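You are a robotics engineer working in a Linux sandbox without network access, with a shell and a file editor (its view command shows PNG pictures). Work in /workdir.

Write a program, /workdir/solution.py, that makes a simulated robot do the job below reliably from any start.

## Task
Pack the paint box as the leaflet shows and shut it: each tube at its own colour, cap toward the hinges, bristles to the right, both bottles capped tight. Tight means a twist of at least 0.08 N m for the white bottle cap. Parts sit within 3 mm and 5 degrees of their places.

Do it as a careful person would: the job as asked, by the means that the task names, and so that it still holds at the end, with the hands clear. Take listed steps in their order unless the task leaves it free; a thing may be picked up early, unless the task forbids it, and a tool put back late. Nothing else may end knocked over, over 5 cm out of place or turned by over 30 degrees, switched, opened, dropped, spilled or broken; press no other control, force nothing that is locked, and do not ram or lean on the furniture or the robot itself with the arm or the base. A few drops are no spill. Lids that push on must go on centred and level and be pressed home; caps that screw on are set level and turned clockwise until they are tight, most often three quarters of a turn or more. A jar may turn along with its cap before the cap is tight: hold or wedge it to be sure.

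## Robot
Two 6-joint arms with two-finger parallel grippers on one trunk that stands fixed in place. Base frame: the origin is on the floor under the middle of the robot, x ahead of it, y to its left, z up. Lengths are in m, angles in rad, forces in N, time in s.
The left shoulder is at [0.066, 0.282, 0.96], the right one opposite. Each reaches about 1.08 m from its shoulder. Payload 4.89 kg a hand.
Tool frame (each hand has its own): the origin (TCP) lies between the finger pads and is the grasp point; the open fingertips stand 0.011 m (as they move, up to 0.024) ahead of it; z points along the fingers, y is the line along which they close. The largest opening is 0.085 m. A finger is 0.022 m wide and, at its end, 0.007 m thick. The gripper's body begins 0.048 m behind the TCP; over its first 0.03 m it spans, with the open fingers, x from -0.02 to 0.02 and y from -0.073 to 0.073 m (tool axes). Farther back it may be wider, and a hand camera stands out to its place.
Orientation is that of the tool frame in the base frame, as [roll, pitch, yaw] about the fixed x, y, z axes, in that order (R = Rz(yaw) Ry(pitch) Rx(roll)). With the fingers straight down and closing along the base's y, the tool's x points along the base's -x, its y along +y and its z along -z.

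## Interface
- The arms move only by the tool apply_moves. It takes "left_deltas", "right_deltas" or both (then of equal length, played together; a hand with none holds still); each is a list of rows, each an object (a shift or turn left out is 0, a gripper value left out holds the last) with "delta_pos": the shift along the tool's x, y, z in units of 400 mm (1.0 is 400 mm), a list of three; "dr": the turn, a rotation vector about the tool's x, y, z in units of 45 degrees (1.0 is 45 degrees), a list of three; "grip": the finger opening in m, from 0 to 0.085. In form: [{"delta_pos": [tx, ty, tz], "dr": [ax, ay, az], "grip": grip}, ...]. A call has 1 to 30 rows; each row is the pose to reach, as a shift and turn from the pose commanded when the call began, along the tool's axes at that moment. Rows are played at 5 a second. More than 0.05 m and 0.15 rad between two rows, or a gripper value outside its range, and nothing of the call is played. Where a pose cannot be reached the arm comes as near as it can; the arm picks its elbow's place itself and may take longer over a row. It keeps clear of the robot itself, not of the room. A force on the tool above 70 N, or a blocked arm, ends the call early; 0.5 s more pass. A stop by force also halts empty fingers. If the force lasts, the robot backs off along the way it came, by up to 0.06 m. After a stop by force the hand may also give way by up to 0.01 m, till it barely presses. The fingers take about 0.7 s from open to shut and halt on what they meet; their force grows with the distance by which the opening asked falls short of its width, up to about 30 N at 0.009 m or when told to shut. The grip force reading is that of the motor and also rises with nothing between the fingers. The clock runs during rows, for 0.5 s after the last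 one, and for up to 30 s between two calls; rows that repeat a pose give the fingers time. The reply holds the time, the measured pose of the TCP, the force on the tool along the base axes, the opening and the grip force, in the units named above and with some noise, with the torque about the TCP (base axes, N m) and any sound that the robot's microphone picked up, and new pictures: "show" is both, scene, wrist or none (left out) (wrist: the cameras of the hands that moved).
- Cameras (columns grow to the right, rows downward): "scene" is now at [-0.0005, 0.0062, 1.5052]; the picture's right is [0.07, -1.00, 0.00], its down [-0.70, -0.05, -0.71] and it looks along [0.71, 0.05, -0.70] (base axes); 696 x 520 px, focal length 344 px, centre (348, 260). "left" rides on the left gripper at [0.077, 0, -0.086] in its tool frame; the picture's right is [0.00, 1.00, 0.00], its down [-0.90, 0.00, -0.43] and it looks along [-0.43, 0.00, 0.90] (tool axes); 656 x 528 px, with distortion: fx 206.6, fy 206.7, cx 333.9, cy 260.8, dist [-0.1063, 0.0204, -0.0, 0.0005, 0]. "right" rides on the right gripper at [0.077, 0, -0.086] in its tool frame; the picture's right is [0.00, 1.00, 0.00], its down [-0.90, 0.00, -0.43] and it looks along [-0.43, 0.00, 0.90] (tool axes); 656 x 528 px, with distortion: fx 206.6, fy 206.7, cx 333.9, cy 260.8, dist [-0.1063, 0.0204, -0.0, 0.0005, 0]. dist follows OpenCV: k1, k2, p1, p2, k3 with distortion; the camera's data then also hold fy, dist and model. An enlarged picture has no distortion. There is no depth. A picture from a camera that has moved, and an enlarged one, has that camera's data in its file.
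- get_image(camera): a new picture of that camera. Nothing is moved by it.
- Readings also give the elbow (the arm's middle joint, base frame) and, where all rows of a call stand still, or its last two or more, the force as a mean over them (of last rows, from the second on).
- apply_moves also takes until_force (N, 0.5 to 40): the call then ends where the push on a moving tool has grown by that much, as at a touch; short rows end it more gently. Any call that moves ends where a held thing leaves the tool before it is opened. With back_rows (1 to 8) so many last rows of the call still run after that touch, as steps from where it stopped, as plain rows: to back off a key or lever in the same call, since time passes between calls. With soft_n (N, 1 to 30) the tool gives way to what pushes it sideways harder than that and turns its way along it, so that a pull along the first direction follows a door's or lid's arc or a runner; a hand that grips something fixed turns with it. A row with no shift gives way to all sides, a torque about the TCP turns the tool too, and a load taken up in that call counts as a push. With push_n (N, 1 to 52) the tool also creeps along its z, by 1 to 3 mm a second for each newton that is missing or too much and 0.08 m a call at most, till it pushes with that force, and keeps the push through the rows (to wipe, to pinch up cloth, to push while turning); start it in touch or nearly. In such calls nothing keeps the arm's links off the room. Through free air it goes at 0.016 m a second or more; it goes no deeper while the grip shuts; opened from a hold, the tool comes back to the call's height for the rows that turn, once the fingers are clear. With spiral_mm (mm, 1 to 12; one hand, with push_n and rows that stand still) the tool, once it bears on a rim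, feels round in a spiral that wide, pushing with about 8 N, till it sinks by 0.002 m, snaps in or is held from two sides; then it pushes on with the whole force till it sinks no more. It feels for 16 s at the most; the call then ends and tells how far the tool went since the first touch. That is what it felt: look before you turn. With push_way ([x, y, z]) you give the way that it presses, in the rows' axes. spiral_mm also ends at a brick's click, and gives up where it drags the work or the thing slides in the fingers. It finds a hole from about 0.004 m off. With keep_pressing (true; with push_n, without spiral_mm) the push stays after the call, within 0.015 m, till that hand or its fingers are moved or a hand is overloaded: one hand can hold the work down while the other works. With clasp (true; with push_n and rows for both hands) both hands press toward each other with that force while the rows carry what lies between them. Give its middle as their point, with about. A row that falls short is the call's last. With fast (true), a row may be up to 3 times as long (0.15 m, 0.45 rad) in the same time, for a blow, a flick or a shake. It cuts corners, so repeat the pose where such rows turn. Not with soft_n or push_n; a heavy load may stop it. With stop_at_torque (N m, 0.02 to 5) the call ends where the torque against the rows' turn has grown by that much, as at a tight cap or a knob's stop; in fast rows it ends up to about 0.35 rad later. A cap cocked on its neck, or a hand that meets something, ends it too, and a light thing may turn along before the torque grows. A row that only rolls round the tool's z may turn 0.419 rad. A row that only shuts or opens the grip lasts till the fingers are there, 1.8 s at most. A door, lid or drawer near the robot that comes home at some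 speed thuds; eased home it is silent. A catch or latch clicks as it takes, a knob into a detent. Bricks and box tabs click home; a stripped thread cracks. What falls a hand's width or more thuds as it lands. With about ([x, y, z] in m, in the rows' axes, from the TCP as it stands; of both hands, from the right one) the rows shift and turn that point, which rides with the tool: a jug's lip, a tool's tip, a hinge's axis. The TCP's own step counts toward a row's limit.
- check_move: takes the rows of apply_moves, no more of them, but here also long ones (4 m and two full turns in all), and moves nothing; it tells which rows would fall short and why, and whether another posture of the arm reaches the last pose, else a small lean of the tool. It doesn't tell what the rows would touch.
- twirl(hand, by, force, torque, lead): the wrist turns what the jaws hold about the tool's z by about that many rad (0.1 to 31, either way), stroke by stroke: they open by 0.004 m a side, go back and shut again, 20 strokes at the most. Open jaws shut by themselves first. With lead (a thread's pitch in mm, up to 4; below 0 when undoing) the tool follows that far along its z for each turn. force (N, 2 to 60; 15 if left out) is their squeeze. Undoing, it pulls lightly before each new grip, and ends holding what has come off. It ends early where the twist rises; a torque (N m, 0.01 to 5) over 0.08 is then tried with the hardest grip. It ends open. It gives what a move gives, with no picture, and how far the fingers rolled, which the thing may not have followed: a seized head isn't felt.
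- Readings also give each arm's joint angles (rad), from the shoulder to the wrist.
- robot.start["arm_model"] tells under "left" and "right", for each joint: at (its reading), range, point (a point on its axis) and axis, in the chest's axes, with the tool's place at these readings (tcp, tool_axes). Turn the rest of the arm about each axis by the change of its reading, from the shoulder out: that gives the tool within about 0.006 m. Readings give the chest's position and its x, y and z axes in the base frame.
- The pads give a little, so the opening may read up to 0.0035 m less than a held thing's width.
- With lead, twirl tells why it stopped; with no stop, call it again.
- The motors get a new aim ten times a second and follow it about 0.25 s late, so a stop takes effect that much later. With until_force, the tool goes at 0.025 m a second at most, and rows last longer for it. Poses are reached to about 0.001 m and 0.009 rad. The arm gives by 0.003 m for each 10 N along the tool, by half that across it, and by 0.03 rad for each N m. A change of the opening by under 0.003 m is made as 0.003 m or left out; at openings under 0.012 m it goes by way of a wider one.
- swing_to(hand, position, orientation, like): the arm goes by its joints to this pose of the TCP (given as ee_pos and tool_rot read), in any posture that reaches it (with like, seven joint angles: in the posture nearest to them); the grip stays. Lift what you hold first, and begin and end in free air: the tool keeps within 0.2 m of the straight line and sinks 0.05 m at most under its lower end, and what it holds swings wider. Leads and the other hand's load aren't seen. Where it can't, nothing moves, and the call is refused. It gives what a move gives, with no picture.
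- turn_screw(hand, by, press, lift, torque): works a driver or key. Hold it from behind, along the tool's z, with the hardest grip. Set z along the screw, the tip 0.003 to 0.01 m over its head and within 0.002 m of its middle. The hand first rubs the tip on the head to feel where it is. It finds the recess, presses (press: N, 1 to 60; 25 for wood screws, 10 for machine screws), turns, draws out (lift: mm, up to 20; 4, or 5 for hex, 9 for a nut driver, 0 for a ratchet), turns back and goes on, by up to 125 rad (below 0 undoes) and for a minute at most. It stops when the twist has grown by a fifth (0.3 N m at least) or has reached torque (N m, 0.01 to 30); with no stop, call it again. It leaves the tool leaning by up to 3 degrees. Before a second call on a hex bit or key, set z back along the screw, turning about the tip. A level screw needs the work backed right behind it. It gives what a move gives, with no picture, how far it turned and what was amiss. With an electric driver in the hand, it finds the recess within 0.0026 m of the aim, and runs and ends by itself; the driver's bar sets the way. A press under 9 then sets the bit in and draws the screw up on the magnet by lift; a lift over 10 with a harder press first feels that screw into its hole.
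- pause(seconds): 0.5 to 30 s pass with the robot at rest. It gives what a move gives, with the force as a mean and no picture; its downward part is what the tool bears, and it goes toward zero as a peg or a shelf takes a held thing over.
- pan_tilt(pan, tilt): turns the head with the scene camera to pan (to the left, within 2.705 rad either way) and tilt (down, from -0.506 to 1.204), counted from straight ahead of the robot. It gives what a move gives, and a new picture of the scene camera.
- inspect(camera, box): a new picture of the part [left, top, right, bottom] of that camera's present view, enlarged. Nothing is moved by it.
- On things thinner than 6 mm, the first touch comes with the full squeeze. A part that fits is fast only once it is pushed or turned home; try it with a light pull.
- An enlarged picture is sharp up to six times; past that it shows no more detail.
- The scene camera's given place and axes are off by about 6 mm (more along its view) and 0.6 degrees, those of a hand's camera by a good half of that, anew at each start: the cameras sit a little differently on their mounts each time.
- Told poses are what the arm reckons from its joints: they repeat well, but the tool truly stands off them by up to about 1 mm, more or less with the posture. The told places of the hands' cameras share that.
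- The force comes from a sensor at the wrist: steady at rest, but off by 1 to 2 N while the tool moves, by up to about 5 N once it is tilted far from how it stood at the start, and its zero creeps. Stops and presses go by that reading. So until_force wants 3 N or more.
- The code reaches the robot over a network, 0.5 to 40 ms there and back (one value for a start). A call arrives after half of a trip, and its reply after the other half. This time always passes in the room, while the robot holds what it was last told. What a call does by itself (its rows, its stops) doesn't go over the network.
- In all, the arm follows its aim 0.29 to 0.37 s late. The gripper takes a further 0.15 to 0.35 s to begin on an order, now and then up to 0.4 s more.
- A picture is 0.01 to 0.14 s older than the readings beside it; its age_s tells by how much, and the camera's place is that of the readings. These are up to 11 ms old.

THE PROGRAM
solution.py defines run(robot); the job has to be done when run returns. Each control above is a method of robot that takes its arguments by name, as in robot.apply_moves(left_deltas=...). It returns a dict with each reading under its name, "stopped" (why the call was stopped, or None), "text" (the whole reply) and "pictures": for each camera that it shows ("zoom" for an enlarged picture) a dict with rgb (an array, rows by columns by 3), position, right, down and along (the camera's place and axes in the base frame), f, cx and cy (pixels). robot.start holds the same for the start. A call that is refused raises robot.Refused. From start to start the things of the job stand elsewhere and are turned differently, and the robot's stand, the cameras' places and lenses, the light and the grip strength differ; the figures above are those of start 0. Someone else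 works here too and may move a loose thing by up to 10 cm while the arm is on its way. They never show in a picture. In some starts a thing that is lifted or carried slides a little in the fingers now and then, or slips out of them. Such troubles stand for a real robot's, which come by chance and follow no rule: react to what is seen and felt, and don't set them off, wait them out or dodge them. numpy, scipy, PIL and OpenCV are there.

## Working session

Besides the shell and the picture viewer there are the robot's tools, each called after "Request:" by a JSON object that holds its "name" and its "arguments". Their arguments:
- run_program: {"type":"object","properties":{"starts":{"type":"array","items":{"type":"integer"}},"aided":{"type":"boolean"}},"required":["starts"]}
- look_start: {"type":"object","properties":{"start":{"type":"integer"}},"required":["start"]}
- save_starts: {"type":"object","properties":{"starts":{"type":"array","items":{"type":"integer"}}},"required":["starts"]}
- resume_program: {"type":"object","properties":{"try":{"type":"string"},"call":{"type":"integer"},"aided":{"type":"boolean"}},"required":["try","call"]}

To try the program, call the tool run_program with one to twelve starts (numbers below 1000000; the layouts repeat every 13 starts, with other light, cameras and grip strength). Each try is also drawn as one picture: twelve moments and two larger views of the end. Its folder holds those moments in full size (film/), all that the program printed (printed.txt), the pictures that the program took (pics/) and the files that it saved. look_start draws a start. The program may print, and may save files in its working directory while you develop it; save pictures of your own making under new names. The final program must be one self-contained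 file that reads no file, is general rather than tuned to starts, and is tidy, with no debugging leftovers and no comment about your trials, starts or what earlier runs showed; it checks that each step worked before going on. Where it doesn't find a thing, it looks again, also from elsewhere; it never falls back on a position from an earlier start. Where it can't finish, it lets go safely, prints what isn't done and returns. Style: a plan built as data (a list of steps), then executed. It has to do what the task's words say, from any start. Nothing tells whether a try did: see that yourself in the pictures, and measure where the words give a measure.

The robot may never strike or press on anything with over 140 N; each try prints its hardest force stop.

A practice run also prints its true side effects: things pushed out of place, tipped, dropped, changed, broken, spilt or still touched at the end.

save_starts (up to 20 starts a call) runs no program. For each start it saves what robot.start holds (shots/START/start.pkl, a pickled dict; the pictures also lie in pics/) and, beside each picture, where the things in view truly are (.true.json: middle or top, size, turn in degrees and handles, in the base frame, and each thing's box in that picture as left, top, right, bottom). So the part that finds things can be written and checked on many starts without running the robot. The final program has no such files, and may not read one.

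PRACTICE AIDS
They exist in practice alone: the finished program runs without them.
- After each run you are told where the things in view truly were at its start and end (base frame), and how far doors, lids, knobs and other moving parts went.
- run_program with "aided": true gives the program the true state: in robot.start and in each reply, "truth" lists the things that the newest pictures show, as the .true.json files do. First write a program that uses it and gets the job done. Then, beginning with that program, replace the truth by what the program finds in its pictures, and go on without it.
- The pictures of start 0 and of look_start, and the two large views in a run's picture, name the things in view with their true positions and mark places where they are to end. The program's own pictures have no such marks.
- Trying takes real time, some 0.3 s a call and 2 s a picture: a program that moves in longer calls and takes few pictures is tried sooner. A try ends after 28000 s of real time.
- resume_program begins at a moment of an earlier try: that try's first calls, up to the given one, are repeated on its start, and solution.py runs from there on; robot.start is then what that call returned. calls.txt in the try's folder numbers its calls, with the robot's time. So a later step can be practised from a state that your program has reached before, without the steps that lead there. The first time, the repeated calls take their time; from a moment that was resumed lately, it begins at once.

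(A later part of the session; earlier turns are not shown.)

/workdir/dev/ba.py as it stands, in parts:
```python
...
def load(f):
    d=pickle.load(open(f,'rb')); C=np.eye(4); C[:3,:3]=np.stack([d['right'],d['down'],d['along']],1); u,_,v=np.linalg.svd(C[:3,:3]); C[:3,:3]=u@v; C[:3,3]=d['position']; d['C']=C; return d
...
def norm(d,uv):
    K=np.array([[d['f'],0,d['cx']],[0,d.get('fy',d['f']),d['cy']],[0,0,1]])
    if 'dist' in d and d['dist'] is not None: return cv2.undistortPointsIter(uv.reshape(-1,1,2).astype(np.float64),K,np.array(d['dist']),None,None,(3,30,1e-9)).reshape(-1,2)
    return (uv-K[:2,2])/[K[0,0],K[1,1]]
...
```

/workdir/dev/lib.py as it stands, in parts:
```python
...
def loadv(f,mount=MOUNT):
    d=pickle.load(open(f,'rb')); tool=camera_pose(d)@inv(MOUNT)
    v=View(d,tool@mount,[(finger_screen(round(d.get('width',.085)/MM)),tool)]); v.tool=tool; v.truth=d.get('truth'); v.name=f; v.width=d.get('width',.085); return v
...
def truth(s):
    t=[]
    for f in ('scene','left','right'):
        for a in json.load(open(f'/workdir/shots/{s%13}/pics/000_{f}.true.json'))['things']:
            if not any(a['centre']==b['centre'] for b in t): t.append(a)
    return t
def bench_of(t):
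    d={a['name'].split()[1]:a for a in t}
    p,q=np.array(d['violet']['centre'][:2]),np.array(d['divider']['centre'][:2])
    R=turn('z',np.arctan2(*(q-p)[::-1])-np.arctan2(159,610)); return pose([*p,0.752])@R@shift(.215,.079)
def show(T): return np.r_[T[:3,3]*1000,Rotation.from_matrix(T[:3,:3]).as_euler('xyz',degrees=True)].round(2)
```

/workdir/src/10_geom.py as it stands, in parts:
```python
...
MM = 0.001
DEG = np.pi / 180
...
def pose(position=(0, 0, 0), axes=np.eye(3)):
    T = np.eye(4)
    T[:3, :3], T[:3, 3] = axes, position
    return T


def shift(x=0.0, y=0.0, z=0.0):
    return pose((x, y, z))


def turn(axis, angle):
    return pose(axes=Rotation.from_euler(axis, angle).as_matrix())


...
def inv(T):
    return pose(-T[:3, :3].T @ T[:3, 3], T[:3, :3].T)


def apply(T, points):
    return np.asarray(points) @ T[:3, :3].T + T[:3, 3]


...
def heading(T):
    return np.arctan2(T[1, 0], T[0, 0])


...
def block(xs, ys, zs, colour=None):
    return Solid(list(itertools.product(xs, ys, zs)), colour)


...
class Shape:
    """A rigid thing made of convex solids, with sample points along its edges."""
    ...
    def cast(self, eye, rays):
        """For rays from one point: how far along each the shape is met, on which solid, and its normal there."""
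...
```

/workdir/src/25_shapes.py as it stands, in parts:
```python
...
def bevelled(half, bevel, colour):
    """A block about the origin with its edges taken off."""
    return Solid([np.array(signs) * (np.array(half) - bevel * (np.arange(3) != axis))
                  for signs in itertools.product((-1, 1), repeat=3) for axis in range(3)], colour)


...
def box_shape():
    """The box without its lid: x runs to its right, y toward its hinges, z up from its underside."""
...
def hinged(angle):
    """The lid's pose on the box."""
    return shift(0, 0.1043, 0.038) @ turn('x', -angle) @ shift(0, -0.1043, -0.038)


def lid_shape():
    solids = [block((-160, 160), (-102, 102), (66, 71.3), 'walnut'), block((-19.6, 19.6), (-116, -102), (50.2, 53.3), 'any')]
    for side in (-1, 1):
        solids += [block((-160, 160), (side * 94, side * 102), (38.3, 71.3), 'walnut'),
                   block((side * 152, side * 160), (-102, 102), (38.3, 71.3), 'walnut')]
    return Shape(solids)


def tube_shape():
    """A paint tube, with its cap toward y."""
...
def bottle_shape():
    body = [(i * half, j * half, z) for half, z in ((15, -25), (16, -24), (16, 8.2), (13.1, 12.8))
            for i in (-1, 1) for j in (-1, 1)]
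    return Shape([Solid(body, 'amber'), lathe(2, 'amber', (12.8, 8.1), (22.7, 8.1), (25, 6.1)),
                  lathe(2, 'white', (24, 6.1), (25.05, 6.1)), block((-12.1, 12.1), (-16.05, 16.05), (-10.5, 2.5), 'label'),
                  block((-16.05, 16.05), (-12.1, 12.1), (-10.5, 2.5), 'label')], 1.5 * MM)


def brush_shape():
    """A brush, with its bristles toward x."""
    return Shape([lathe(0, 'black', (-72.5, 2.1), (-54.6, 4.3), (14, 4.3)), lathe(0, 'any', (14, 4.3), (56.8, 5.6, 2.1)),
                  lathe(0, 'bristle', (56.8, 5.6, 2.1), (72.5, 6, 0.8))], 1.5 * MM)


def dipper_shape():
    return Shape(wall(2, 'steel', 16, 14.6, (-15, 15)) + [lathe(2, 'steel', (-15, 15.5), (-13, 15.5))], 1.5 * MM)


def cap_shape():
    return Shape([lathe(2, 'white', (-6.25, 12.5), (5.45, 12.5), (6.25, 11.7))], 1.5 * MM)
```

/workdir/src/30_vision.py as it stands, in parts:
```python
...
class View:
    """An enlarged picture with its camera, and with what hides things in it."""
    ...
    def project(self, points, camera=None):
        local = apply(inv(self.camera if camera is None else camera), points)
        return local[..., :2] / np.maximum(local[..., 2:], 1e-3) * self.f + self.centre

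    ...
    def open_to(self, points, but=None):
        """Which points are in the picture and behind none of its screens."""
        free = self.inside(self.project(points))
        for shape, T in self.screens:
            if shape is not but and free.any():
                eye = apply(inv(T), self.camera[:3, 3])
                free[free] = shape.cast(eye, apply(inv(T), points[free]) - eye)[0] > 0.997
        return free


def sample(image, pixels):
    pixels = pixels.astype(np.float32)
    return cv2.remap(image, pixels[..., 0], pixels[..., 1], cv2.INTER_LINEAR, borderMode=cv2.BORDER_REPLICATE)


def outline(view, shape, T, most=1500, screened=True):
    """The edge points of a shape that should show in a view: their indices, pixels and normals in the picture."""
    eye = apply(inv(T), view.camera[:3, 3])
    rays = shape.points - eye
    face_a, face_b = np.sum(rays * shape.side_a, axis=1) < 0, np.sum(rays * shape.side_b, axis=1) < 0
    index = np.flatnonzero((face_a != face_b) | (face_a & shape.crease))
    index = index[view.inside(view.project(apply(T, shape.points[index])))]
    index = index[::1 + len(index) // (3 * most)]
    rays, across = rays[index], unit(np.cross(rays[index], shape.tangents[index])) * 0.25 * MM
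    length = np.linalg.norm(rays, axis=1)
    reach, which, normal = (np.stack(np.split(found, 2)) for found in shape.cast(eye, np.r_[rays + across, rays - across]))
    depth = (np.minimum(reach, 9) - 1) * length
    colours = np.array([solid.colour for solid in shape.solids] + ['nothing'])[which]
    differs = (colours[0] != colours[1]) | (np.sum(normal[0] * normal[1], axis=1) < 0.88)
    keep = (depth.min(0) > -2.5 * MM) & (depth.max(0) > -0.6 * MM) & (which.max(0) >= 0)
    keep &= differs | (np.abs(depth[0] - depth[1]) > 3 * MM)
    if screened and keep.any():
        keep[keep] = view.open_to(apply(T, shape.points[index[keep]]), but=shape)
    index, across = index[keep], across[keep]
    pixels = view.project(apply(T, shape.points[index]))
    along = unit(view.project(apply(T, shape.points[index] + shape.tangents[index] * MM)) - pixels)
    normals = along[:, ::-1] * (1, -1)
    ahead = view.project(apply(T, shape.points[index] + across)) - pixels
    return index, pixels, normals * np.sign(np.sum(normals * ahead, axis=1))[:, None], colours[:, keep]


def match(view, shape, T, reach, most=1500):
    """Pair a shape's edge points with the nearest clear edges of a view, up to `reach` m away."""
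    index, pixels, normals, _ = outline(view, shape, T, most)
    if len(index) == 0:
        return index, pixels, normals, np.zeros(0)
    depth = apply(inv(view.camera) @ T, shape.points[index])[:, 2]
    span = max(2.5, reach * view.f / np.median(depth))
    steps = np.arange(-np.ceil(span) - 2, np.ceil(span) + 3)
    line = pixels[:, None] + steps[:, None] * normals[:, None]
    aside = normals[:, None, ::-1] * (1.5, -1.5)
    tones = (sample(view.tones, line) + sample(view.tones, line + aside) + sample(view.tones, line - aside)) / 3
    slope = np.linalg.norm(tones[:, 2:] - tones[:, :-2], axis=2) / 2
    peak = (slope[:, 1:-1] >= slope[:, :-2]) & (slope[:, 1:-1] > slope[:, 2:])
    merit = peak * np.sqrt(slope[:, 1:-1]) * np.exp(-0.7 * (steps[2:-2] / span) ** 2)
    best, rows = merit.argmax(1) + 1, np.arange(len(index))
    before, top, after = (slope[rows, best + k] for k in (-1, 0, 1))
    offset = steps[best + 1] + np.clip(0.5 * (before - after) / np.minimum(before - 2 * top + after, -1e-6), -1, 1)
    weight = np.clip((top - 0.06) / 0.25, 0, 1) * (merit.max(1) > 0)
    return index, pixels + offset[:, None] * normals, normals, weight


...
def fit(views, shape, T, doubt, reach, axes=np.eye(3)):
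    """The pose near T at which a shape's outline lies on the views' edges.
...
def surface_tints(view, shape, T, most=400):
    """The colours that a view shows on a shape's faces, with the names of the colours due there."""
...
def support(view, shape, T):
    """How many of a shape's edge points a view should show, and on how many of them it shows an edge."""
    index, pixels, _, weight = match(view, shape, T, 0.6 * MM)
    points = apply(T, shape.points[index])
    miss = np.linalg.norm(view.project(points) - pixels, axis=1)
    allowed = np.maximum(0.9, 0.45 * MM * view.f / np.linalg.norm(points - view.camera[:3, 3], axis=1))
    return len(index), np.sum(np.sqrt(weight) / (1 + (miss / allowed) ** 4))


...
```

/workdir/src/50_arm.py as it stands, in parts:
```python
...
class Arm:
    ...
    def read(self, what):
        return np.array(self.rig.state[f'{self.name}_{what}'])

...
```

View /workdir/tmp/a.png

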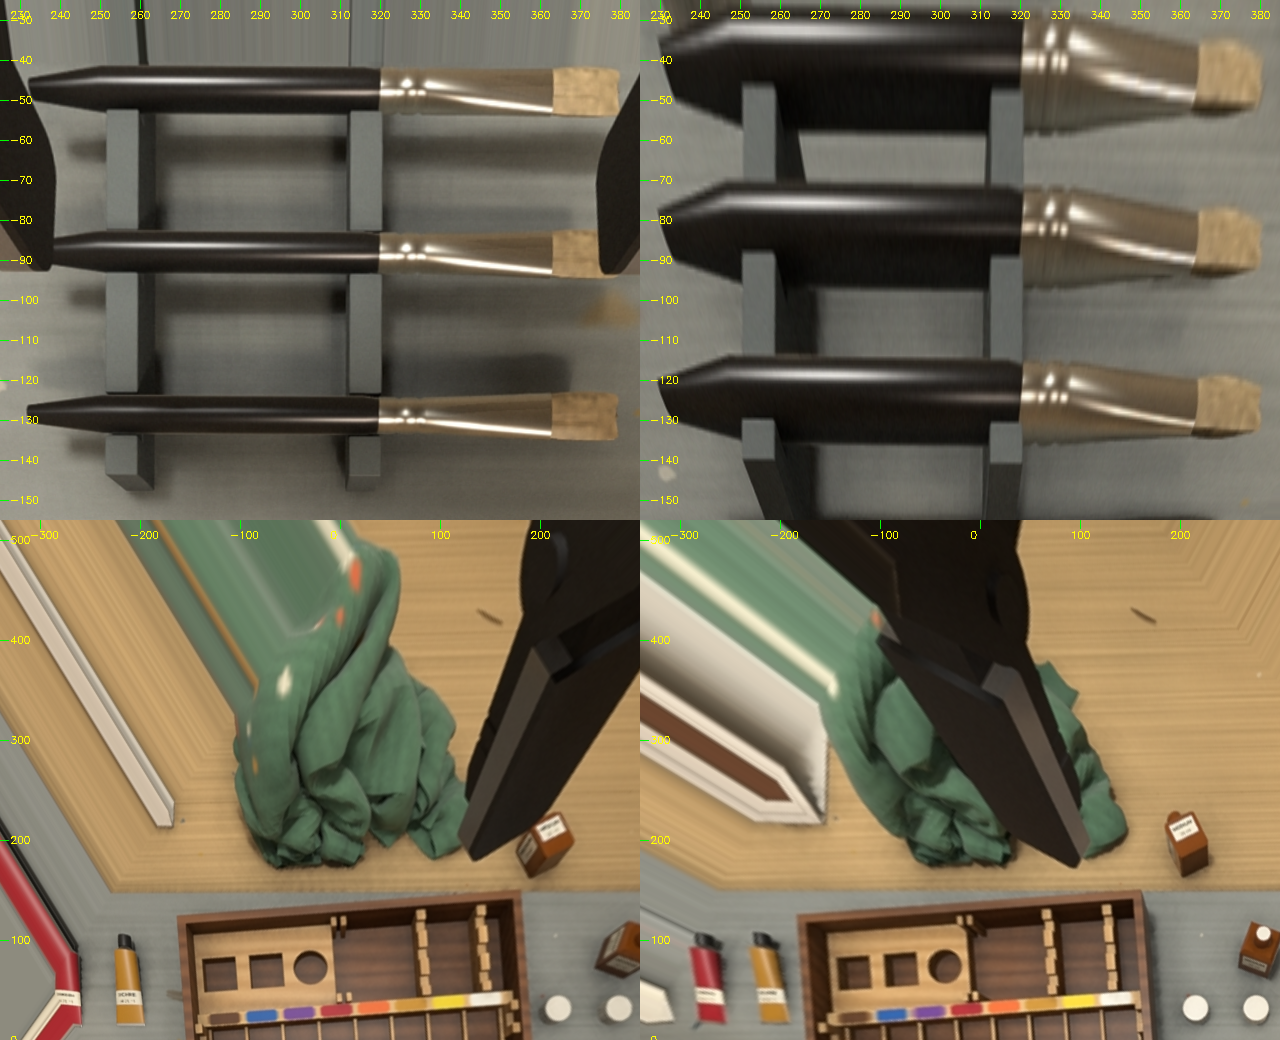

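```bash
cd /workdir
cat >> src/25_shapes.py <<'EOF'


def bench_shape():
    """The table and what belongs on it or stands round it, from the middle of the mat's top."""
    solids = [block((-429, 429), (-159, 159), (-12, 0)), block((-610, 610), (-265, 520), (-60, -12)),
              block((-900, -628), (-900, 900), (-100, 900)), block((-520, -150), (210, 380), (-12, 265)),
              block((-105, 150), (185, 480), (-12, 25))]
    solids += [block((395 + side * 2.5, 395 + side * 11), (64.5, 104.5), (0, 10)) for side in (-1, 1)]
    solids += [block((x - 4, x + 4), (-137, -34), (0, 17)) for x in (255, 316)]
    return Shape(solids, spacing=5 * MM)


class Kind:
    """A sort of thing: its shape, how it can lie on a table, and the turns that leave it the same.

    Each lie is an orientation with the number of like headings in a full turn (0 if it is round).
    """

    def __init__(self, name, shape, lies, twins=(), pinches=()):
        self.name, self.shape, self.pinches = name, shape, pinches
        self.twins = [np.eye(4), *twins]
        self.lies = [(shift(z=-apply(T, shape.corners)[:, 2].min()) @ T, fold) for T, fold in lies]
        self.radius = np.linalg.norm(shape.corners, axis=1).max()
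        self.round = lies[0][1] == 0


TABLE_TOP, MAT_TOP = 0.740, 0.752
LEVEL, ON_SIDE, OVERTURNED = np.eye(4), turn('y', 90 * DEG), turn('x', 180 * DEG)
HALF_TURNS = [turn(axis, np.pi) for axis in 'xyz']
SPINS = [turn('z', k * 30 * DEG) for k in range(1, 12)]

BENCH, LID = bench_shape(), lid_shape()
MAT = Kind('mat', Shape([block((-429, 429), (-159, 159), (-12, 0), 'mat')], 4 * MM), [(LEVEL, 2)])
BOX = Kind('box', box_shape(), [(LEVEL, 1)])
TUBE = Kind('tube', tube_shape(), [(turn('x', 7.9 * DEG), 1)], HALF_TURNS[1:2])
BAR = Kind('keeper bar', Shape([bevelled((151, 6, 7), 1.1, 'beech')]), [(LEVEL, 2), (turn('x', 90 * DEG), 2)], HALF_TURNS)
DIVIDER = Kind('divider', Shape([bevelled((2, 39.5, 15), 0.8, 'beech')]), [(LEVEL, 2), (ON_SIDE, 2)], HALF_TURNS)
DIPPER = Kind('dipper', dipper_shape(), [(LEVEL, 0), (OVERTURNED, 0), (ON_SIDE, 1)], SPINS)
BOTTLE = Kind('bottle', bottle_shape(), [(LEVEL, 4), (ON_SIDE, 1)], SPINS[2::3])
CAP = Kind('cap', cap_shape(), [(LEVEL, 0), (OVERTURNED, 0), (ON_SIDE, 1)], SPINS)
BRUSH = Kind('brush', brush_shape(), [(LEVEL, 1)], HALF_TURNS[:1])
EOF
cat > src/35_search.py <<'EOF'


# ---------------------------------------------------------------------------------- finding things

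PAINTS = {'white': (0.42, 0.03, 0.02), 'yellow': (0.05, 0.17, 1.14), 'ochre': (0, 0.28, 0.5),
          'orange': (-0.24, 0.76, 0.48), 'crimson': (-0.34, 0.78, -0.1), 'violet': (-0.36, 0.34, -0.55),
          'blue': (-0.5, -0.42, -0.48), 'umber': (-0.55, 0.25, 0.16)}
TINTS = {**PAINTS, 'mat': (-0.1, 0, 0), 'label': (0.1, 0.06, 0.07), 'black': (-1.0, 0.04, 0.01),
         'amber': (-0.75, 0.43, 0.43), 'beech': (-0.15, 0.23, 0.28), 'walnut': (-0.65, 0.27, 0.17),
         'bristle': (0.05, 0.14, 0.2), 'steel': (-0.2, 0.06, 0.08)}
MAT_GREY = np.float32([4.98, 0.02, 0.06])


def likeness(seen, colour):
    """From 0 to 1, how well tints (counted from the mat's grey) agree with a named colour."""
    if colour == 'paint':
        return np.max([likeness(seen, name) for name in PAINTS], axis=0)
    due = np.float32(TINTS[colour])
    slack = np.r_[0.55 if colour in ('steel', 'label', 'beech') else 0.4, 0.07 + 0.3 * np.abs(due[1:])].astype(np.float32)
    return 1 / (1 + 0.5 * np.sum(((seen - due) / slack) ** 2, axis=-1) ** 2 / 2)


def grade(views, shape, T, grey, paint='paint'):
    """From 0 to 1, how well the views bear out a shape at a pose: by its edges, and by its colours."""
    due, found, agreement = 0, 0, {}
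    for view in views:
        count, supported = support(view, shape, T)
        due, found = due + count, found + supported
        seen, names = surface_tints(view, shape, T)
        for name in set(names) - {'any'}:
            agreement.setdefault(name, []).extend(likeness(seen[names == name] - grey, paint if name == 'paint' else name))
    if not agreement:
        return 0.0
    colour = np.average([np.mean(a) for a in agreement.values()], weights=[len(a) ** 0.5 for a in agreement.values()])
    return found / (due + 10) * min(1.0, colour / 0.7)


@functools.lru_cache(maxsize=None)
def stencil(kind, lie):
    """What a thing shows from above: edge points with their directions, and face points with their colours."""
    T = kind.lies[lie][0]
    blank = {'rgb': np.zeros((500, 500, 3), np.uint8), 'f': 240 * 3 / kind.radius, 'cx': 250, 'cy': 250}
    view = View(blank, pose((0, 0, 3)) @ turn('x', np.pi))
    index, _, normals = outline(view, kind.shape, T)
    edges, angles = apply(T, kind.shape.points[index]), np.arctan2(-normals[:, 1], normals[:, 0])
    rays = view.rays(np.mgrid[0:500:4, 0:500:4].reshape(2, -1).T)
    reach, which, _ = kind.shape.cast(apply(inv(T), view.camera[:3, 3]), rays @ T[:3, :3])
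    names = np.array([solid.colour for solid in kind.shape.solids] + ['any'])[which]
    faces = []
    for name in sorted(set(names) - {'any'}):
        points = view.camera[:3, 3] + rays[names == name] * reach[names == name, None]
        faces += [(points[i], name) for i in np.linspace(0, len(points) - 1, 16).astype(int)[2:-2]]
    chosen = scattered(edges[:, :2], 110 if kind is BOX else 44)
    return edges[chosen], angles[chosen], faces


def scattered(points, count):
    """The indices of so many points that lie far apart."""
    chosen, nearest = [], np.full(len(points), np.inf)
    while len(chosen) < min(count, len(points)):
        chosen.append(int(nearest.argmax()))
        nearest = np.minimum(nearest, np.linalg.norm(points - points[chosen[-1]], axis=1))
    return chosen


class Chart:
    """Views laid flat over a part of the table, as maps of their edges and colours at any height."""

    def __init__(self, views, low, high, cell, grey):
        self.views, self.low, self.cell, self.grey = views, np.array(low), cell, grey
        self.size = np.ceil((np.array(high) - low) / cell).astype(int)
        self.flats, self.maps = [self.flatten(view) for view in views], {}

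    def flatten(self, view):
        cells = np.mgrid[:2 * self.size[0], :2 * self.size[1]].transpose(1, 2, 0)
        points = np.dstack([self.low + cells * self.cell / 2, np.full(cells.shape[:2], MAT_TOP)])
        pixels = view.project(points)
        scale = self.cell / 2 * view.f / (view.camera[2, 3] - MAT_TOP)
        tones = sample(cv2.GaussianBlur(view.tones, (0, 0), 0.4 * scale), pixels)
        dx, dy = (cv2.Sobel(tones, -1, *order, scale=1 / 8) for order in ((0, 1), (1, 0)))
        xx, xy, yy = (np.sum(a * b, axis=2) for a, b in ((dx, dx), (dx, dy), (dy, dy)))
        slopes = [np.sqrt(np.maximum(xx * c * c + 2 * xy * c * s + yy * s * s, 0))
                  for c, s in np.float32([(np.cos(a), np.sin(a)) for a in np.arange(8) * np.pi / 8])]
        layers = {'tints': sample(view.tints, pixels) - self.grey, 'seen': np.float32(view.inside(pixels, 1))}
        for way in range(8):
            clear = np.maximum(slopes[way] - 1.3 * slopes[way - 4], 0) ** 2
            layers[way] = cv2.blur(cv2.dilate(clear / (clear + 0.05), np.ones((3, 3))), (3, 3))
        return layers

    def map(self, what, height):
        """How strongly each cell shows an edge in one of eight directions, or a named colour, as 0 to 255."""
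        step = round((height - MAT_TOP) / (2 * self.cell))
        if (what, step) not in self.maps:
            total, seen = 0, 0
            for view, layers in zip(self.views, self.flats):
                if what not in layers:
                    layers[what] = likeness(layers['tints'], what)
                above = view.camera[2, 3] - MAT_TOP
                scale = above / (above - step * 2 * self.cell)
                foot = (view.camera[:2, 3] - self.low) * 2 / self.cell * (1 - scale)
                warp = np.array([[2 * scale, 0, foot[1]], [0, 2 * scale, foot[0]]])
                strength, inside = (cv2.warpAffine(layers[name], warp, self.size[::-1], flags=cv2.WARP_INVERSE_MAP | 1)
                                    for name in (what, 'seen'))
                total, seen = total + strength * inside, seen + inside
            self.maps[what, step] = np.uint16(255 * total / np.maximum(seen, 1))
        return self.maps[what, step]

    def gather(self, marks, T):
        """For each cell, the mean of the maps under a thing's marks if it stood there."""
        total = np.zeros(self.size, np.uint16)
        points = apply(T, [point for point, _ in marks])
        for (i, j), height, (_, what) in zip(np.round(points[:, :2] / self.cell).astype(int), points[:, 2], marks):
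            rows, columns = self.size - (abs(i), abs(j))
            if rows > 0 and columns > 0:
                total[max(-i, 0):, max(-j, 0):][:rows, :columns] += self.map(what, height)[max(i, 0):, max(j, 0):][:rows, :columns]
        return total * np.float32(1 / 255 / len(marks))

    def search(self, kind, height, most):
        """The likeliest poses of a kind of thing that stands on a level at that height, with their scores."""
        found = []
        for lie, (resting, fold) in enumerate(kind.lies):
            edges, angles, faces = stencil(kind, lie)
            count = int(np.ceil(2 * np.pi / fold * kind.radius / (1.5 * self.cell))) if fold else 1
            best, yaws = np.zeros(self.size, np.float32), np.zeros(self.size, np.float32)
            for yaw in np.arange(count) * 2 * np.pi / max(fold, 1) / count:
                T = shift(z=height) @ turn('z', yaw)
                ways = np.round((angles + yaw) / (np.pi / 8)).astype(int) % 8
                score = self.gather(list(zip(edges, ways.tolist())), T) * self.gather(faces, T)
                np.putmask(yaws, score > best, yaw)
                np.maximum(best, score, out=best)
            peaks = np.argwhere((best == cv2.dilate(best, np.ones((11, 11)))) & (best > 0.05))
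            found += [(best[i, j], pose((*(self.low + self.cell * np.array([i, j])), height)) @ turn('z', yaws[i, j]) @ resting)
                      for i, j in peaks[np.argsort(-best[tuple(peaks.T)])[:most]]]
        return sorted(found, key=lambda pair: -pair[0])
EOF
sed -i 's/, colours\[:, keep\]$//; s/index, pixels, normals, _ = outline/index, pixels, normals = outline/' src/30_vision.py
cat > dev/t12.py <<'EOF'
exec(open('dev/lib.py').read())
mounts=pickle.load(open('tmp/mounts.pkl','rb'))
for s in map(int,sys.argv[1:]):
    t=truth(s); Bn=bench_of(t)@shift(y=-.0045); t0=time.time()
    V=[loadv(f'runs/009_start{s}/{f}.pkl') for f in ('s0l','s1l','s2r','s3r')]
    C=Chart(V,(.5,-.7),(1.15,.7),5*MM,MAT_GREY)
    m=C.search(MAT,TABLE_TOP,2); b=C.search(BOX,MAT_TOP,2)
    print(s,'mat',[round(float(x[0]),2) for x in m],show(inv(Bn)@m[0][1]),'box',[round(float(x[0]),2) for x in b],(b[0][1][:2,3]-t[0]['centre'][:2])*1000,round(heading(b[0][1])/DEG-t[0]['yaw']),'t %.1f'%(time.time()-t0))
    V=[loadv(f'runs/009_start{s}/{f}.pkl',mounts[s,f[-1]]) for f in ('s0l','s1l','s2r','s3r')]
    t0=time.time(); C=Chart(V,(.52,-.65),(1.1,.65),2*MM,MAT_GREY)
    for K in (TUBE,BAR,DIVIDER,DIPPER,BOTTLE,CAP,BRUSH):
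        F=sorted(sum([C.search(K,h,12) for h in (TABLE_TOP,MAT_TOP)+((.764,) if K is BRUSH else ())],[]),key=lambda p:-p[0]); keep=[]
        for sc,T in F:
            if all(np.linalg.norm(T[:3,3]-U[:3,3])>.018 for _,U in keep): keep.append((sc,T))
        tr=np.array([a['centre'] for a in t if a['name'].split()[-1]==K.name.split()[-1]]).reshape(-1,3)
        print('   ',K.name,' '.join('%.2f%s'%(sc,'*' if len(tr) and np.linalg.norm(tr-T[:3,3],axis=1).min()<.009 else '') for sc,T in keep[:{TUBE:11}.get(K,5)]),end=';')
    print(' t %.1f'%(time.time()-t0))
EOF
python dev/t12.py 0 1 3 7 8 9
```

```text
0 mat [0.38, 0.33] [  -1.94  -34.3     0.      0.      0.   -175.8 ] box [0.74, 0.52] [-4.  4.] 0 t 0.8
    tube 0.67* 0.66* 0.62 0.60* 0.59* 0.59* 0.58* 0.57* 0.30 0.30 0.29;    keeper bar 0.87 0.62 0.61 0.60 0.60;    divider 0.83 0.83 0.82 0.80 0.78;    dipper 0.68* 0.50 0.47 0.43 0.41;    bottle 0.48* 0.48* 0.34 0.33 0.32;    cap 0.94 0.92 0.89 0.75 0.74;    brush 0.77 0.76* 0.73* 0.56 0.52; t 8.3
1 mat [0.41, 0.35] [ -2.6   -2.58   0.     0.     0.   179.45] box [0.74, 0.43] [-2.  3.] 0 t 0.8
    tube 0.71* 0.69* 0.68* 0.67* 0.62* 0.61* 0.59* 0.59* 0.36 0.32 0.32;    keeper bar 0.92* 0.83 0.80 0.77 0.71;    divider 0.81 0.81 0.81 0.81 0.80;    dipper 0.65* 0.53 0.50 0.45 0.45;    bottle 0.53* 0.50* 0.35 0.32 0.32;    cap 0.92 0.89 0.78 0.77 0.75;    brush 0.76 0.75* 0.73* 0.58 0.56; t 8.1
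3 mat [0.43, 0.42] [  0.33   2.25   0.     0.     0.   179.26] box [0.71, 0.53] [-3.  0.] 0 t 0.7
    tube 0.67* 0.66* 0.66* 0.64* 0.64* 0.62* 0.60* 0.56* 0.35 0.34 0.33;    keeper bar 0.87 0.61 0.61 0.60 0.59;    divider 0.80 0.79 0.78 0.78 0.77;    dipper 0.50 0.49 0.49 0.49 0.48;    bottle 0.50* 0.33 0.31* 0.31 0.30;    cap 0.86 0.84 0.83 0.80 0.77;    brush 0.77 0.75* 0.70* 0.65 0.62; t 8.3
7 mat [0.4, 0.38] [   3.58  -23.65    0.      0.      0.   -176.7 ] box [0.7, 0.52] [ 1. -3.] 0 t 0.8
    tube 0.65 0.63* 0.60* 0.60* 0.60* 0.56* 0.55* 0.51* 0.27 0.27 0.26;    keeper bar 0.87* 0.76 0.75 0.74 0.74;    divider 0.79 0.79 0.78 0.78 0.78;    dipper 0.71* 0.42 0.42 0.42 0.39;    bottle 0.50* 0.50* 0.32 0.31 0.28;    cap 0.91 0.87 0.86 0.84 0.80;    brush 0.76* 0.75 0.73* 0.61 0.59; t 8.2
8 mat [0.36, 0.27] [ -2.65  -0.58   0.     0.     0.   179.45] box [0.69, 0.53] [ 2. -3.] 0 t 0.8
    tube 0.71* 0.69 0.69* 0.68* 0.68* 0.52 0.49 0.44* 0.34 0.32 0.32;    keeper bar 0.61 0.61 0.60 0.60 0.60;    divider 0.76 0.75 0.75 0.75 0.75;    dipper 0.66* 0.49 0.49 0.48 0.46;    bottle 0.52* 0.52* 0.32 0.30 0.30;    cap 0.95 0.95 0.70 0.69 0.69;    brush 0.57 0.54* 0.45 0.43* 0.39; t 8.5
9 mat [0.36, 0.32] [  -1.43    0.7     0.      0.      0.   -179.81] box [0.75, 0.47] [ 1. -4.] 0 t 0.8
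    tube 0.70* 0.70* 0.68* 0.68* 0.67* 0.64* 0.62* 0.59* 0.34 0.34 0.32;    keeper bar 0.82 0.66 0.66 0.64 0.64;    divider 0.83 0.82 0.82 0.80 0.79*;    dipper 0.68 0.67 0.66 0.65 0.61;    bottle 0.47* 0.33 0.32 0.31 0.27;    cap 0.92 0.92 0.71 0.70 0.70;    brush 0.71 0.70* 0.67* 0.59 0.59; t 8.9
```

```bash
cd /workdir; cat > dev/t13.py <<'EOF'
exec(open('dev/lib.py').read())
mounts=pickle.load(open('tmp/mounts.pkl','rb')); s=7
V=[loadv(f'runs/009_start{s}/{f}.pkl',mounts[s,f[-1]]) for f in ('s0l','s1l','s2r','s3r')]
C=Chart(V,(.52,-.65),(1.1,.65),2*MM,MAT_GREY)
E=np.max([C.flats[2][k] for k in range(8)],0)[::-1,::-1]
F=cv2.resize(np.max([C.map(k,.752) for k in range(8)],0).astype(np.uint8),None,fx=2,fy=2)[::-1,::-1]
cv2.imwrite('tmp/a.png',np.vstack([np.uint8(E*255),F]))
EOF
python dev/t13.py
```

```text
(no output)
```

View /workdir/tmp/a.png

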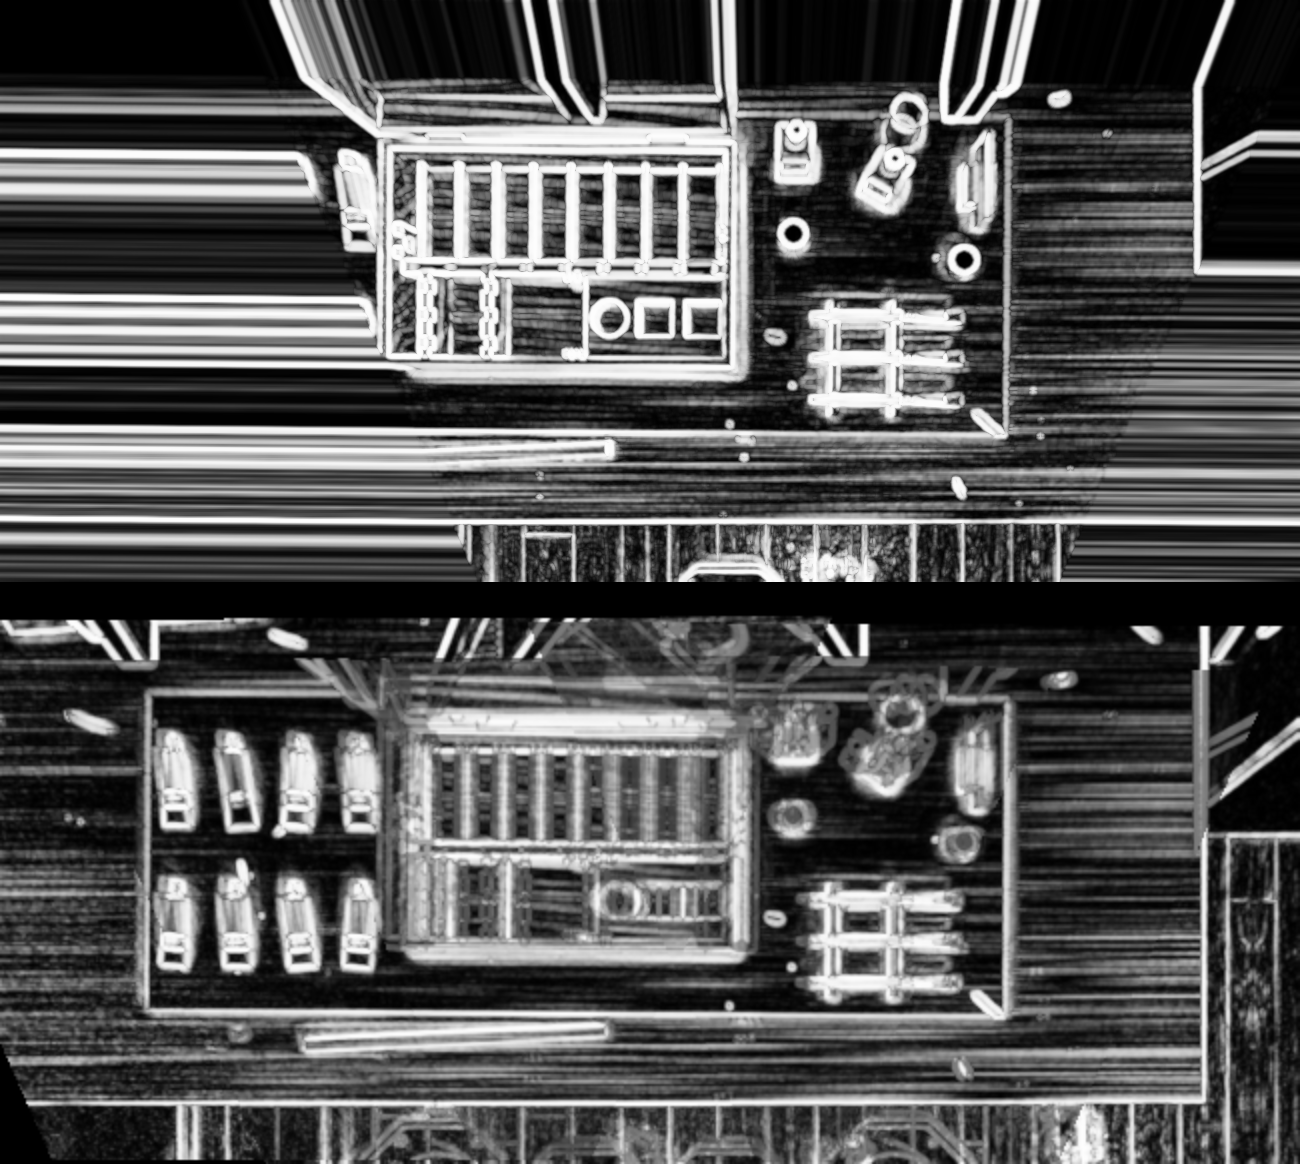

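```bash
cd /workdir; python - <<'EOF'
s=open('src/35_search.py').read()
s=s.replace('''    def __init__(self, views, low, high, cell, grey):
        self.views, self.low, self.cell, self.grey = views, np.array(low), cell, grey
''','''    def __init__(self, views, low, high, cell, grey, level=MAT_TOP + 3 * MM):
        self.views, self.low, self.cell, self.grey, self.level = views, np.array(low), cell, grey, level
''')
a=s.index('        points = np.dstack([self.low'); b=s.index('        return layers')
s=s[:a]+'''        points = np.dstack([self.low + cells * self.cell / 2, np.full(cells.shape[:2], self.level)])
        pixels, coarse = view.project(points), points[2::5, 2::5]
        seen = np.float32(view.open_to(coarse.reshape(-1, 3))).reshape(coarse.shape[:2])
        blur = 0.2 * self.cell * view.f / (view.camera[2, 3] - self.level)
        tones = sample(cv2.GaussianBlur(2 * view.tones - view.tones.mean(2, keepdims=True), (0, 0), blur), pixels)
        dx, dy = (cv2.Sobel(tones, -1, *order, scale=1 / 8) for order in ((0, 1), (1, 0)))
        xx, xy, yy = (np.sum(a * b, axis=2) for a, b in ((dx, dx), (dx, dy), (dy, dy)))
        slopes = [np.sqrt(np.maximum(xx * c * c + 2 * xy * c * s + yy * s * s, 0))
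                  for c, s in np.float32([(np.cos(a), np.sin(a)) for a in np.arange(8) * np.pi / 8])]
        layers = {'tints': sample(view.tints, pixels) - self.grey, 'seen': cv2.resize(seen, cells.shape[1::-1])}
        crest, square = xx + yy, np.ones((3, 3))
        crest = crest > 0.7 * cv2.dilate(crest, square)
        for way in range(8):
            clear = crest * np.maximum(slopes[way] - 1.3 * slopes[way - 4], 0) ** 2
            layers[way] = cv2.blur(cv2.dilate(clear / (clear + 0.12), square), (3, 3))
'''+s[b:]
s=s.replace("round((height - MAT_TOP) / (2","round((height - self.level) / (2").replace("view.camera[2, 3] - MAT_TOP\n","view.camera[2, 3] - self.level\n")
open('src/35_search.py','w').write(s)
EOF
cat > dev/t12.py <<'EOF'
exec(open('dev/lib.py').read())
mounts=pickle.load(open('tmp/mounts.pkl','rb'))
for s in map(int,sys.argv[1:]):
    t=truth(s); Bn=bench_of(t)@shift(y=-.0045); t0=time.time()
    V=[loadv(f'runs/009_start{s}/{f}.pkl') for f in ('s0l','s1l','s2r','s3r')]
    C=Chart(V,(.5,-.7),(1.15,.7),5*MM,MAT_GREY)
    m=C.search(MAT,TABLE_TOP,2); b=C.search(BOX,MAT_TOP,2)
    print(s,'mat',[round(float(x[0]),2) for x in m],show(inv(Bn)@m[0][1])[[0,1,5]],'box',[round(float(x[0]),2) for x in b],(b[0][1][:2,3]-t[0]['centre'][:2])*1000,round(heading(b[0][1])/DEG-t[0]['yaw']),'t %.1f'%(time.time()-t0))
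    V=[loadv(f'runs/009_start{s}/{f}.pkl',mounts[s,f[-1]]) for f in ('s0l','s1l','s2r','s3r')]
    Bx=fit(V,BOX.shape,b[0][1],[.01,.01,.001,.001,.001,.03],6*MM)
    for v in V: v.screens+=[(BOX.shape,Bx),(LID,Bx@hinged(95*DEG))]
    t0=time.time(); C=Chart(V,(.52,-.65),(1.1,.65),2*MM,MAT_GREY)
    for K in (TUBE,BAR,DIVIDER,DIPPER,BOTTLE,CAP,BRUSH):
        F=sorted(sum([C.search(K,h,12) for h in (TABLE_TOP,MAT_TOP)+((.764,) if K is BRUSH else ())],[]),key=lambda p:-p[0]); keep=[]
        for sc,T in F:
            if sum(np.linalg.norm(T[:3,3]-U[:3,3])<.018 for _,U in keep)<1: keep.append((sc,T))
        tr=np.array([a['centre'] for a in t if a['name'].split()[-1]==K.name.split()[-1]]).reshape(-1,3); out=[]
        for sc,T in keep[:{TUBE:10}.get(K,5)]:
            T=fit(V,K.shape,T,[.004,.004,.002,.03,.03,.06],3*MM)
            out.append('%d/%d%s'%(sc*100,100*grade(V,K.shape,T,MAT_GREY),'*' if len(tr) and np.linalg.norm(tr-T[:3,3],axis=1).min()<.005 else ''))
        print('  ',K.name[-7:],*out,end=';')
    print(' t %.1f'%(time.time()-t0))
EOF
python dev/t12.py 0 1 3 7 8 9
```

```text
0 mat [0.32, 0.26] [  1.34  -4.07 179.51] box [0.6, 0.42] [-4.  4.] 0 t 0.9
   tube 53/73* 51/73* 48/70* 48/61* 46/77* 45/62* 41/71* 40/54 22/31 22/36;   per bar 71/52 64/55 63/53 43/34 42/37;   divider 69/46 67/46 64/67* 64/47 61/51;   dipper 58/45* 39/26 33/29 31/37 31/45;   bottle 34/46* 33/56* 23/14 21/13 19/14;   cap 71/68 70/72 65/63 53/57 51/49;   brush 57/62* 56/60 55/57* 37/44 36/45; t 12.9
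1 mat [0.33, 0.27] [ -2.6   -2.58 179.45] box [0.6, 0.42] [-2.  3.] -2 t 0.8
   tube 56/74* 55/73* 54/75* 51/68* 50/76* 48/77* 43/69* 41/67* 24/39 22/36;   per bar 78/56* 73/58 70/49 56/48 54/44;   divider 66/60* 65/54 63/47 63/55 61/50;   dipper 54/46* 38/42 36/35 33/27 29/34;   bottle 36/61* 36/64* 20/10 20/9 19/19;   cap 74/75 62/75 61/61 57/58 51/61;   brush 57/71 56/67* 54/67* 41/47 38/50; t 11.4
3 mat [0.36, 0.27] [  0.33   2.25 179.26] box [0.54, 0.4] [2. 0.] 0 t 0.8
   tube 55/81* 53/84* 52/83* 49/68* 48/79* 48/71* 46/67* 43/68* 24/41 22/35;   per bar 70/53 62/45 53/46 48/36 48/38;   divider 63/75* 60/46 54/48 53/33 50/38;   dipper 40/46 38/50 38/46 37/47 37/44;   bottle 31/52* 28/59* 19/9 19/18 18/16;   cap 71/73 68/61 63/55 63/70 59/66;   brush 60/62 58/52 54/59 44/45 25/11; t 10.8
7 mat [0.33, 0.28] [   3.37    1.35 -179.51] box [0.55, 0.4] [ 1. -3.] 0 t 0.7
   tube 52/81* 49/82* 48/80* 44/82* 43/75* 43/68* 41/75* 41/74* 20/35 19/40;   per bar 69/59 66/57 61/53 59/55 58/47;   divider 62/44 55/65* 54/50 54/41 54/44;   dipper 54/68* 34/44 32/29 32/30 30/33;   bottle 35/64* 34/58* 21/14 20/15 18/16;   cap 72/71 68/59 67/62 66/80 62/71;   brush 57/65* 57/69* 55/69 43/43 42/46; t 10.4
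8 mat [0.3, 0.23] [  2.35  -0.47 179.45] box [0.52, 0.36] [ 2. -3.] 0 t 0.7
   tube 60/84* 56/85* 56/76* 53/73* 51/79* 51/81* 47/70* 46/67* 24/36 22/39;   per bar 49/36 48/38 46/29 46/37 45/41;   divider 64/50 60/41 58/40 57/48 54/35;   dipper 47/57* 37/45 37/52 36/49 35/38;   bottle 37/57* 35/61* 21/13 21/14 20/12;   cap 75/76 72/77 57/68 48/40 47/48;   brush 60/65 59/65* 56/66* 46/39 43/38; t 11.3
9 mat [0.3, 0.24] [  -6.43    0.61 -179.81] box [0.58, 0.44] [ 1. -4.] 0 t 0.7
   tube 58/78* 55/80* 55/80* 51/70* 49/68* 48/74* 47/73* 41/70* 26/37 23/39;   per bar 70/58 49/38 48/37 47/40 47/37;   divider 74/61* 69/55 68/58 68/59 63/51;   dipper 57/66 57/58 49/49 48/63 48/56;   bottle 30/48* 29/54* 20/9 19/16 19/20;   cap 74/72 70/71 53/51 51/57 50/57;   brush 54/66* 51/67 51/69* 44/46 41/56; t 10.2
```

```bash
cd /workdir; python - <<'EOF'
s=open('src/35_search.py').read()
s=s.replace('''        pixels, coarse = view.project(points), points[2::5, 2::5]
        seen = np.float32(view.open_to(coarse.reshape(-1, 3))).reshape(coarse.shape[:2])
''','''        pixels = view.project(points)
''')
s=s.replace('''{'tints': sample(view.tints, pixels) - self.grey, 'seen': cv2.resize(seen, cells.shape[1::-1])}''','''{'tints': sample(view.tints, pixels) - self.grey, 'pixels': pixels,
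                  'seen': view.inside(pixels, 1) * sample(view.uncovered(view.screens), pixels)}''')
s=s.replace('''    def map(self, what''','''    def blank_out(self, things):
        """Leave out of later searches what these shapes cover."""
        for view, layers in zip(self.views, self.flats):
            layers['seen'] *= sample(view.uncovered(things), layers['pixels'])
        self.maps = {}

    def map(self, what''')
s=s.replace('''    chosen = scattered(edges[:, :2], 110 if kind is BOX else 44)
''','''    groups = [np.flatnonzero((np.cos(2 * angles) > 0) == way) for way in (True, False)]
    share = (110 if kind is BOX else 44) / sum(len(group) ** 0.5 for group in groups)
    chosen = np.concatenate([group[scattered(edges[group], share * len(group) ** 0.5)] for group in groups])
''')
s=s.replace("return found / (due + 10) *","return found / (due + 0.8) *")
s=s.replace('''    due, found, agreement = 0, 0, {}
    for view in views:
        count, supported = support(view, shape, T)
        due, found = due + count, found + supported
''','''    ways, borne, agreement = [], [], {}
    for view in views:
        index, strength = support(view, shape, T)
        ways += np.abs(shape.tangents[index]).argmax(1).tolist()
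        borne += strength.tolist()
''')
s=s.replace('''    if not agreement:
        return 0.0
''','''    if not agreement or not ways:
        return 0.0
    weights = np.bincount(ways)[ways] ** -0.5
''').replace("return found / (due + 0.8) *","return weights @ borne / (weights.sum() + 1.5) *")
open('src/35_search.py','w').write(s)
s=open('src/30_vision.py').read()
s=s.replace('''"""How many of a shape's edge points a view should show, and on how many of them it shows an edge."""''','''"""The edge points of a shape that a view should show, and from 0 to 1 how well it shows an edge at each."""''')
s=s.replace("return len(index), np.sum(np.sqrt(weight) / (1 + (miss / allowed) ** 4))","return index, weight / (1 + (miss / allowed) ** 4)")
s=s.replace('''        return free
''','''        return free

    def uncovered(self, things):
        """A mask of the picture that is 0 on and just round these shapes, and 1 elsewhere."""
        mask = np.ones(self.rgb.shape[:2], np.float32)
        for shape, T in things:
            for solid in shape.solids:
                corners = np.clip(self.project(apply(T, solid.corners)), -9000, 9000)
                cv2.fillConvexPoly(mask, cv2.convexHull(np.int32(corners.round())), 0)
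        return cv2.erode(mask, np.ones((5, 5)))
''')
open('src/30_vision.py','w').write(s)
EOF
cat > dev/t12.py <<'EOF'
exec(open('dev/lib.py').read())
mounts=pickle.load(open('tmp/mounts.pkl','rb'))
for s in map(int,sys.argv[1:]):
    t=truth(s); Bn=bench_of(t)@shift(y=-.0045); t0=time.time()
    V=[loadv(f'runs/009_start{s}/{f}.pkl',mounts[s,f[-1]]) for f in ('s0l','s1l','s2r','s3r')]
    Bx=fit(V,BOX.shape,pose([*t[0]['centre'][:2],.752])@turn('z',t[0]['yaw']*DEG),[.01,.01,.001,.001,.001,.03],6*MM)
    for v in V: v.screens+=[(BOX.shape,Bx),(LID,Bx@hinged(95*DEG))]
    t0=time.time(); C=Chart(V,(.52,-.65),(1.1,.65),2*MM,MAT_GREY); print(s,end='')
    for K,n in ((TUBE,8),(BOTTLE,2),(BRUSH,3),(CAP,2),(DIVIDER,1),(BAR,1),(DIPPER,1)):
        F=sorted(sum([C.search(K,h,12) for h in (TABLE_TOP,MAT_TOP)+((.764,) if K is BRUSH else ())],[]),key=lambda p:-p[0]); keep=[]
        for sc,T in F:
            if sum(np.linalg.norm(T[:3,3]-U[:3,3])<.018 for _,U in keep)<1: keep.append((sc,T))
        tr=np.array([a['centre'] for a in t if a['name'].split()[-1]==K.name.split()[-1]]).reshape(-1,3); out=[]
        for sc,T in keep[:n+4]:
            T=fit(V,K.shape,T,[.004,.004,.002,.03,.03,.06],3*MM); out.append((sc,grade(V,K.shape,T,MAT_GREY),T))
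        out.sort(key=lambda o:-o[0]*o[1]); new=[(K.shape,o[2]) for o in out[:n]]
        if K is BRUSH: new.append((Shape(BENCH.solids[-2:]),Bn))
        C.blank_out(new)
        for v in V: v.screens+=new
        print('  ',K.name[-7:],*['%d/%d%s'%(sc*100,100*g,'(%.0f)'%(1000*np.linalg.norm(tr-T[:3,3],axis=1).min()) if len(tr) and np.linalg.norm(tr-T[:3,3],axis=1).min()<.05 else '') for sc,g,T in out[n-1:n+2]],end=';')
    print(' t %.1f'%(time.time()-t0))
EOF
python dev/t12.py 0 1 3 4 5 6 & python dev/t12.py 7 8 9 10 11 12 > tmp/o.txt; wait; cat tmp/o.txt
```

```text
0   tube 35/52(9) 19/33 17/31(33);   bottle 29/46(2) 20/12 14/12(21);   brush 45/56(1) 30/44(26) 29/40(26);   cap 71/67 49/48 51/27;   divider 50/62(2) 57/43 54/42;   per bar 63/46(9) 54/44(23) 52/30(30);   dipper 57/45(1) 35/30 24/40; t 14.1
1   tube 33/64(2) 18/44 18/38(32);   bottle 30/61(1) 16/12(24) 15/11;   brush 44/65(2) 31/48 33/43(27);   cap 62/71 36/57 44/45;   divider 54/58(2) 53/44 56/38;   per bar 73/53(2) 62/49(33) 60/39(33);   dipper 54/40(1) 32/38 32/34; t 13.7
3   tube 38/65(3) 20/37 20/37;   bottle 26/51(2) 16/16 15/12;   brush 45/64(3) 37/46(18) 37/38(25);   cap 62/68 40/32 31/33;   divider 51/72(2) 53/39 49/42;   per bar 63/51(2) 44/45 52/35(36);   dipper 29/52(2) 29/37 24/30; t 15.5
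4   tube 38/71(4) 21/42 22/36;   bottle 22/44(1) 17/22 16/13;   brush 43/56(41) 31/42 30/36(23);   cap 69/59 35/65 45/49;   divider 53/37 48/41 46/37;   per bar 66/55(7) 58/46(30) 57/45(47);   dipper 62/40(3) 26/45 28/36; t 14.1
5   tube 42/73(2) 21/41 21/36;   bottle 26/45(2) 18/19 16/19;   brush 49/65(2) 35/51(28) 34/46(48);   cap 57/64 40/61 29/60;   divider 65/66(1) 47/52 45/49;   per bar 65/55(5) 53/43(28) 42/43;   dipper 49/52(1) 29/39 27/36; t 14.7
6   tube 41/66(1) 19/37 19/36;   bottle 25/60(2) 20/15(20) 19/11;   brush 48/69(2) 39/45(24) 38/46(24);   cap 67/72 45/42 39/33;   divider 58/53(1) 56/42 49/36;   per bar 70/55(1) 58/45(16) 38/41;   dipper 65/46(1) 30/36 25/35; t 15.7
7   tube 36/68(2) 16/29 16/25;   bottle 30/57(1) 21/14 15/14;   brush 45/64(1) 33/42(26) 30/45;   cap 71/70 45/53 44/27;   divider 56/36 48/42 44/45;   per bar 62/58(2) 59/45(24) 54/44;   dipper 54/66(2) 29/34 24/38; t 14.7
8   tube 38/68(1) 21/31 19/33;   bottle 30/56(1) 18/13(35) 18/8;   brush 50/64(2) 36/39(23) 33/36(18);   cap 72/72 45/49 28/30;   divider 51/40 45/42 53/34;   per bar 42/30(25) 39/32 43/28(22);   dipper 48/55(1) 24/44 29/28; t 16.0
9   tube 36/68(1) 21/34 20/33;   bottle 26/48(1) 16/16 15/15;   brush 43/65(2) 32/49(49) 34/42(25);   cap 71/67 33/28 29/30;   divider 61/61(1) 54/54 55/49;   per bar 63/51(8) 42/35 41/31;   dipper 35/54(5) 26/35 29/22; t 14.2
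10   tube 31/65(1) 19/33 18/33;   bottle 22/24(13) 19/12 15/7;   brush 40/60(4) 34/46(47) 33/41(24);   cap 66/71 39/47 41/40;   divider 58/57(4) 53/37 46/31;   per bar 67/54(1) 57/41(25) 56/39(18);   dipper 41/49(3) 30/40 28/36; t 13.9
11   tube 36/63(3) 17/45 17/36;   bottle 23/40(3) 15/15 15/10;   brush 46/60(4) 33/46(49) 34/40(25);   cap 65/58 29/36 32/18;   divider 58/67(4) 45/51 42/50;   per bar 68/50(6) 56/47(27) 54/45(33);   dipper 44/55(3) 29/33 22/37(19); t 14.6
12   tube 31/54(2) 23/29 21/27;   bottle 27/47(1) 20/18 17/18(27);   brush 42/63(2) 36/45(23) 37/41;   cap 48/67 54/60 46/62;   divider 54/73(2) 46/49 57/37;   per bar 57/55(5) 52/41(35) 49/33(13);   dipper 68/37(2) 32/49 28/42; t 17.2
```

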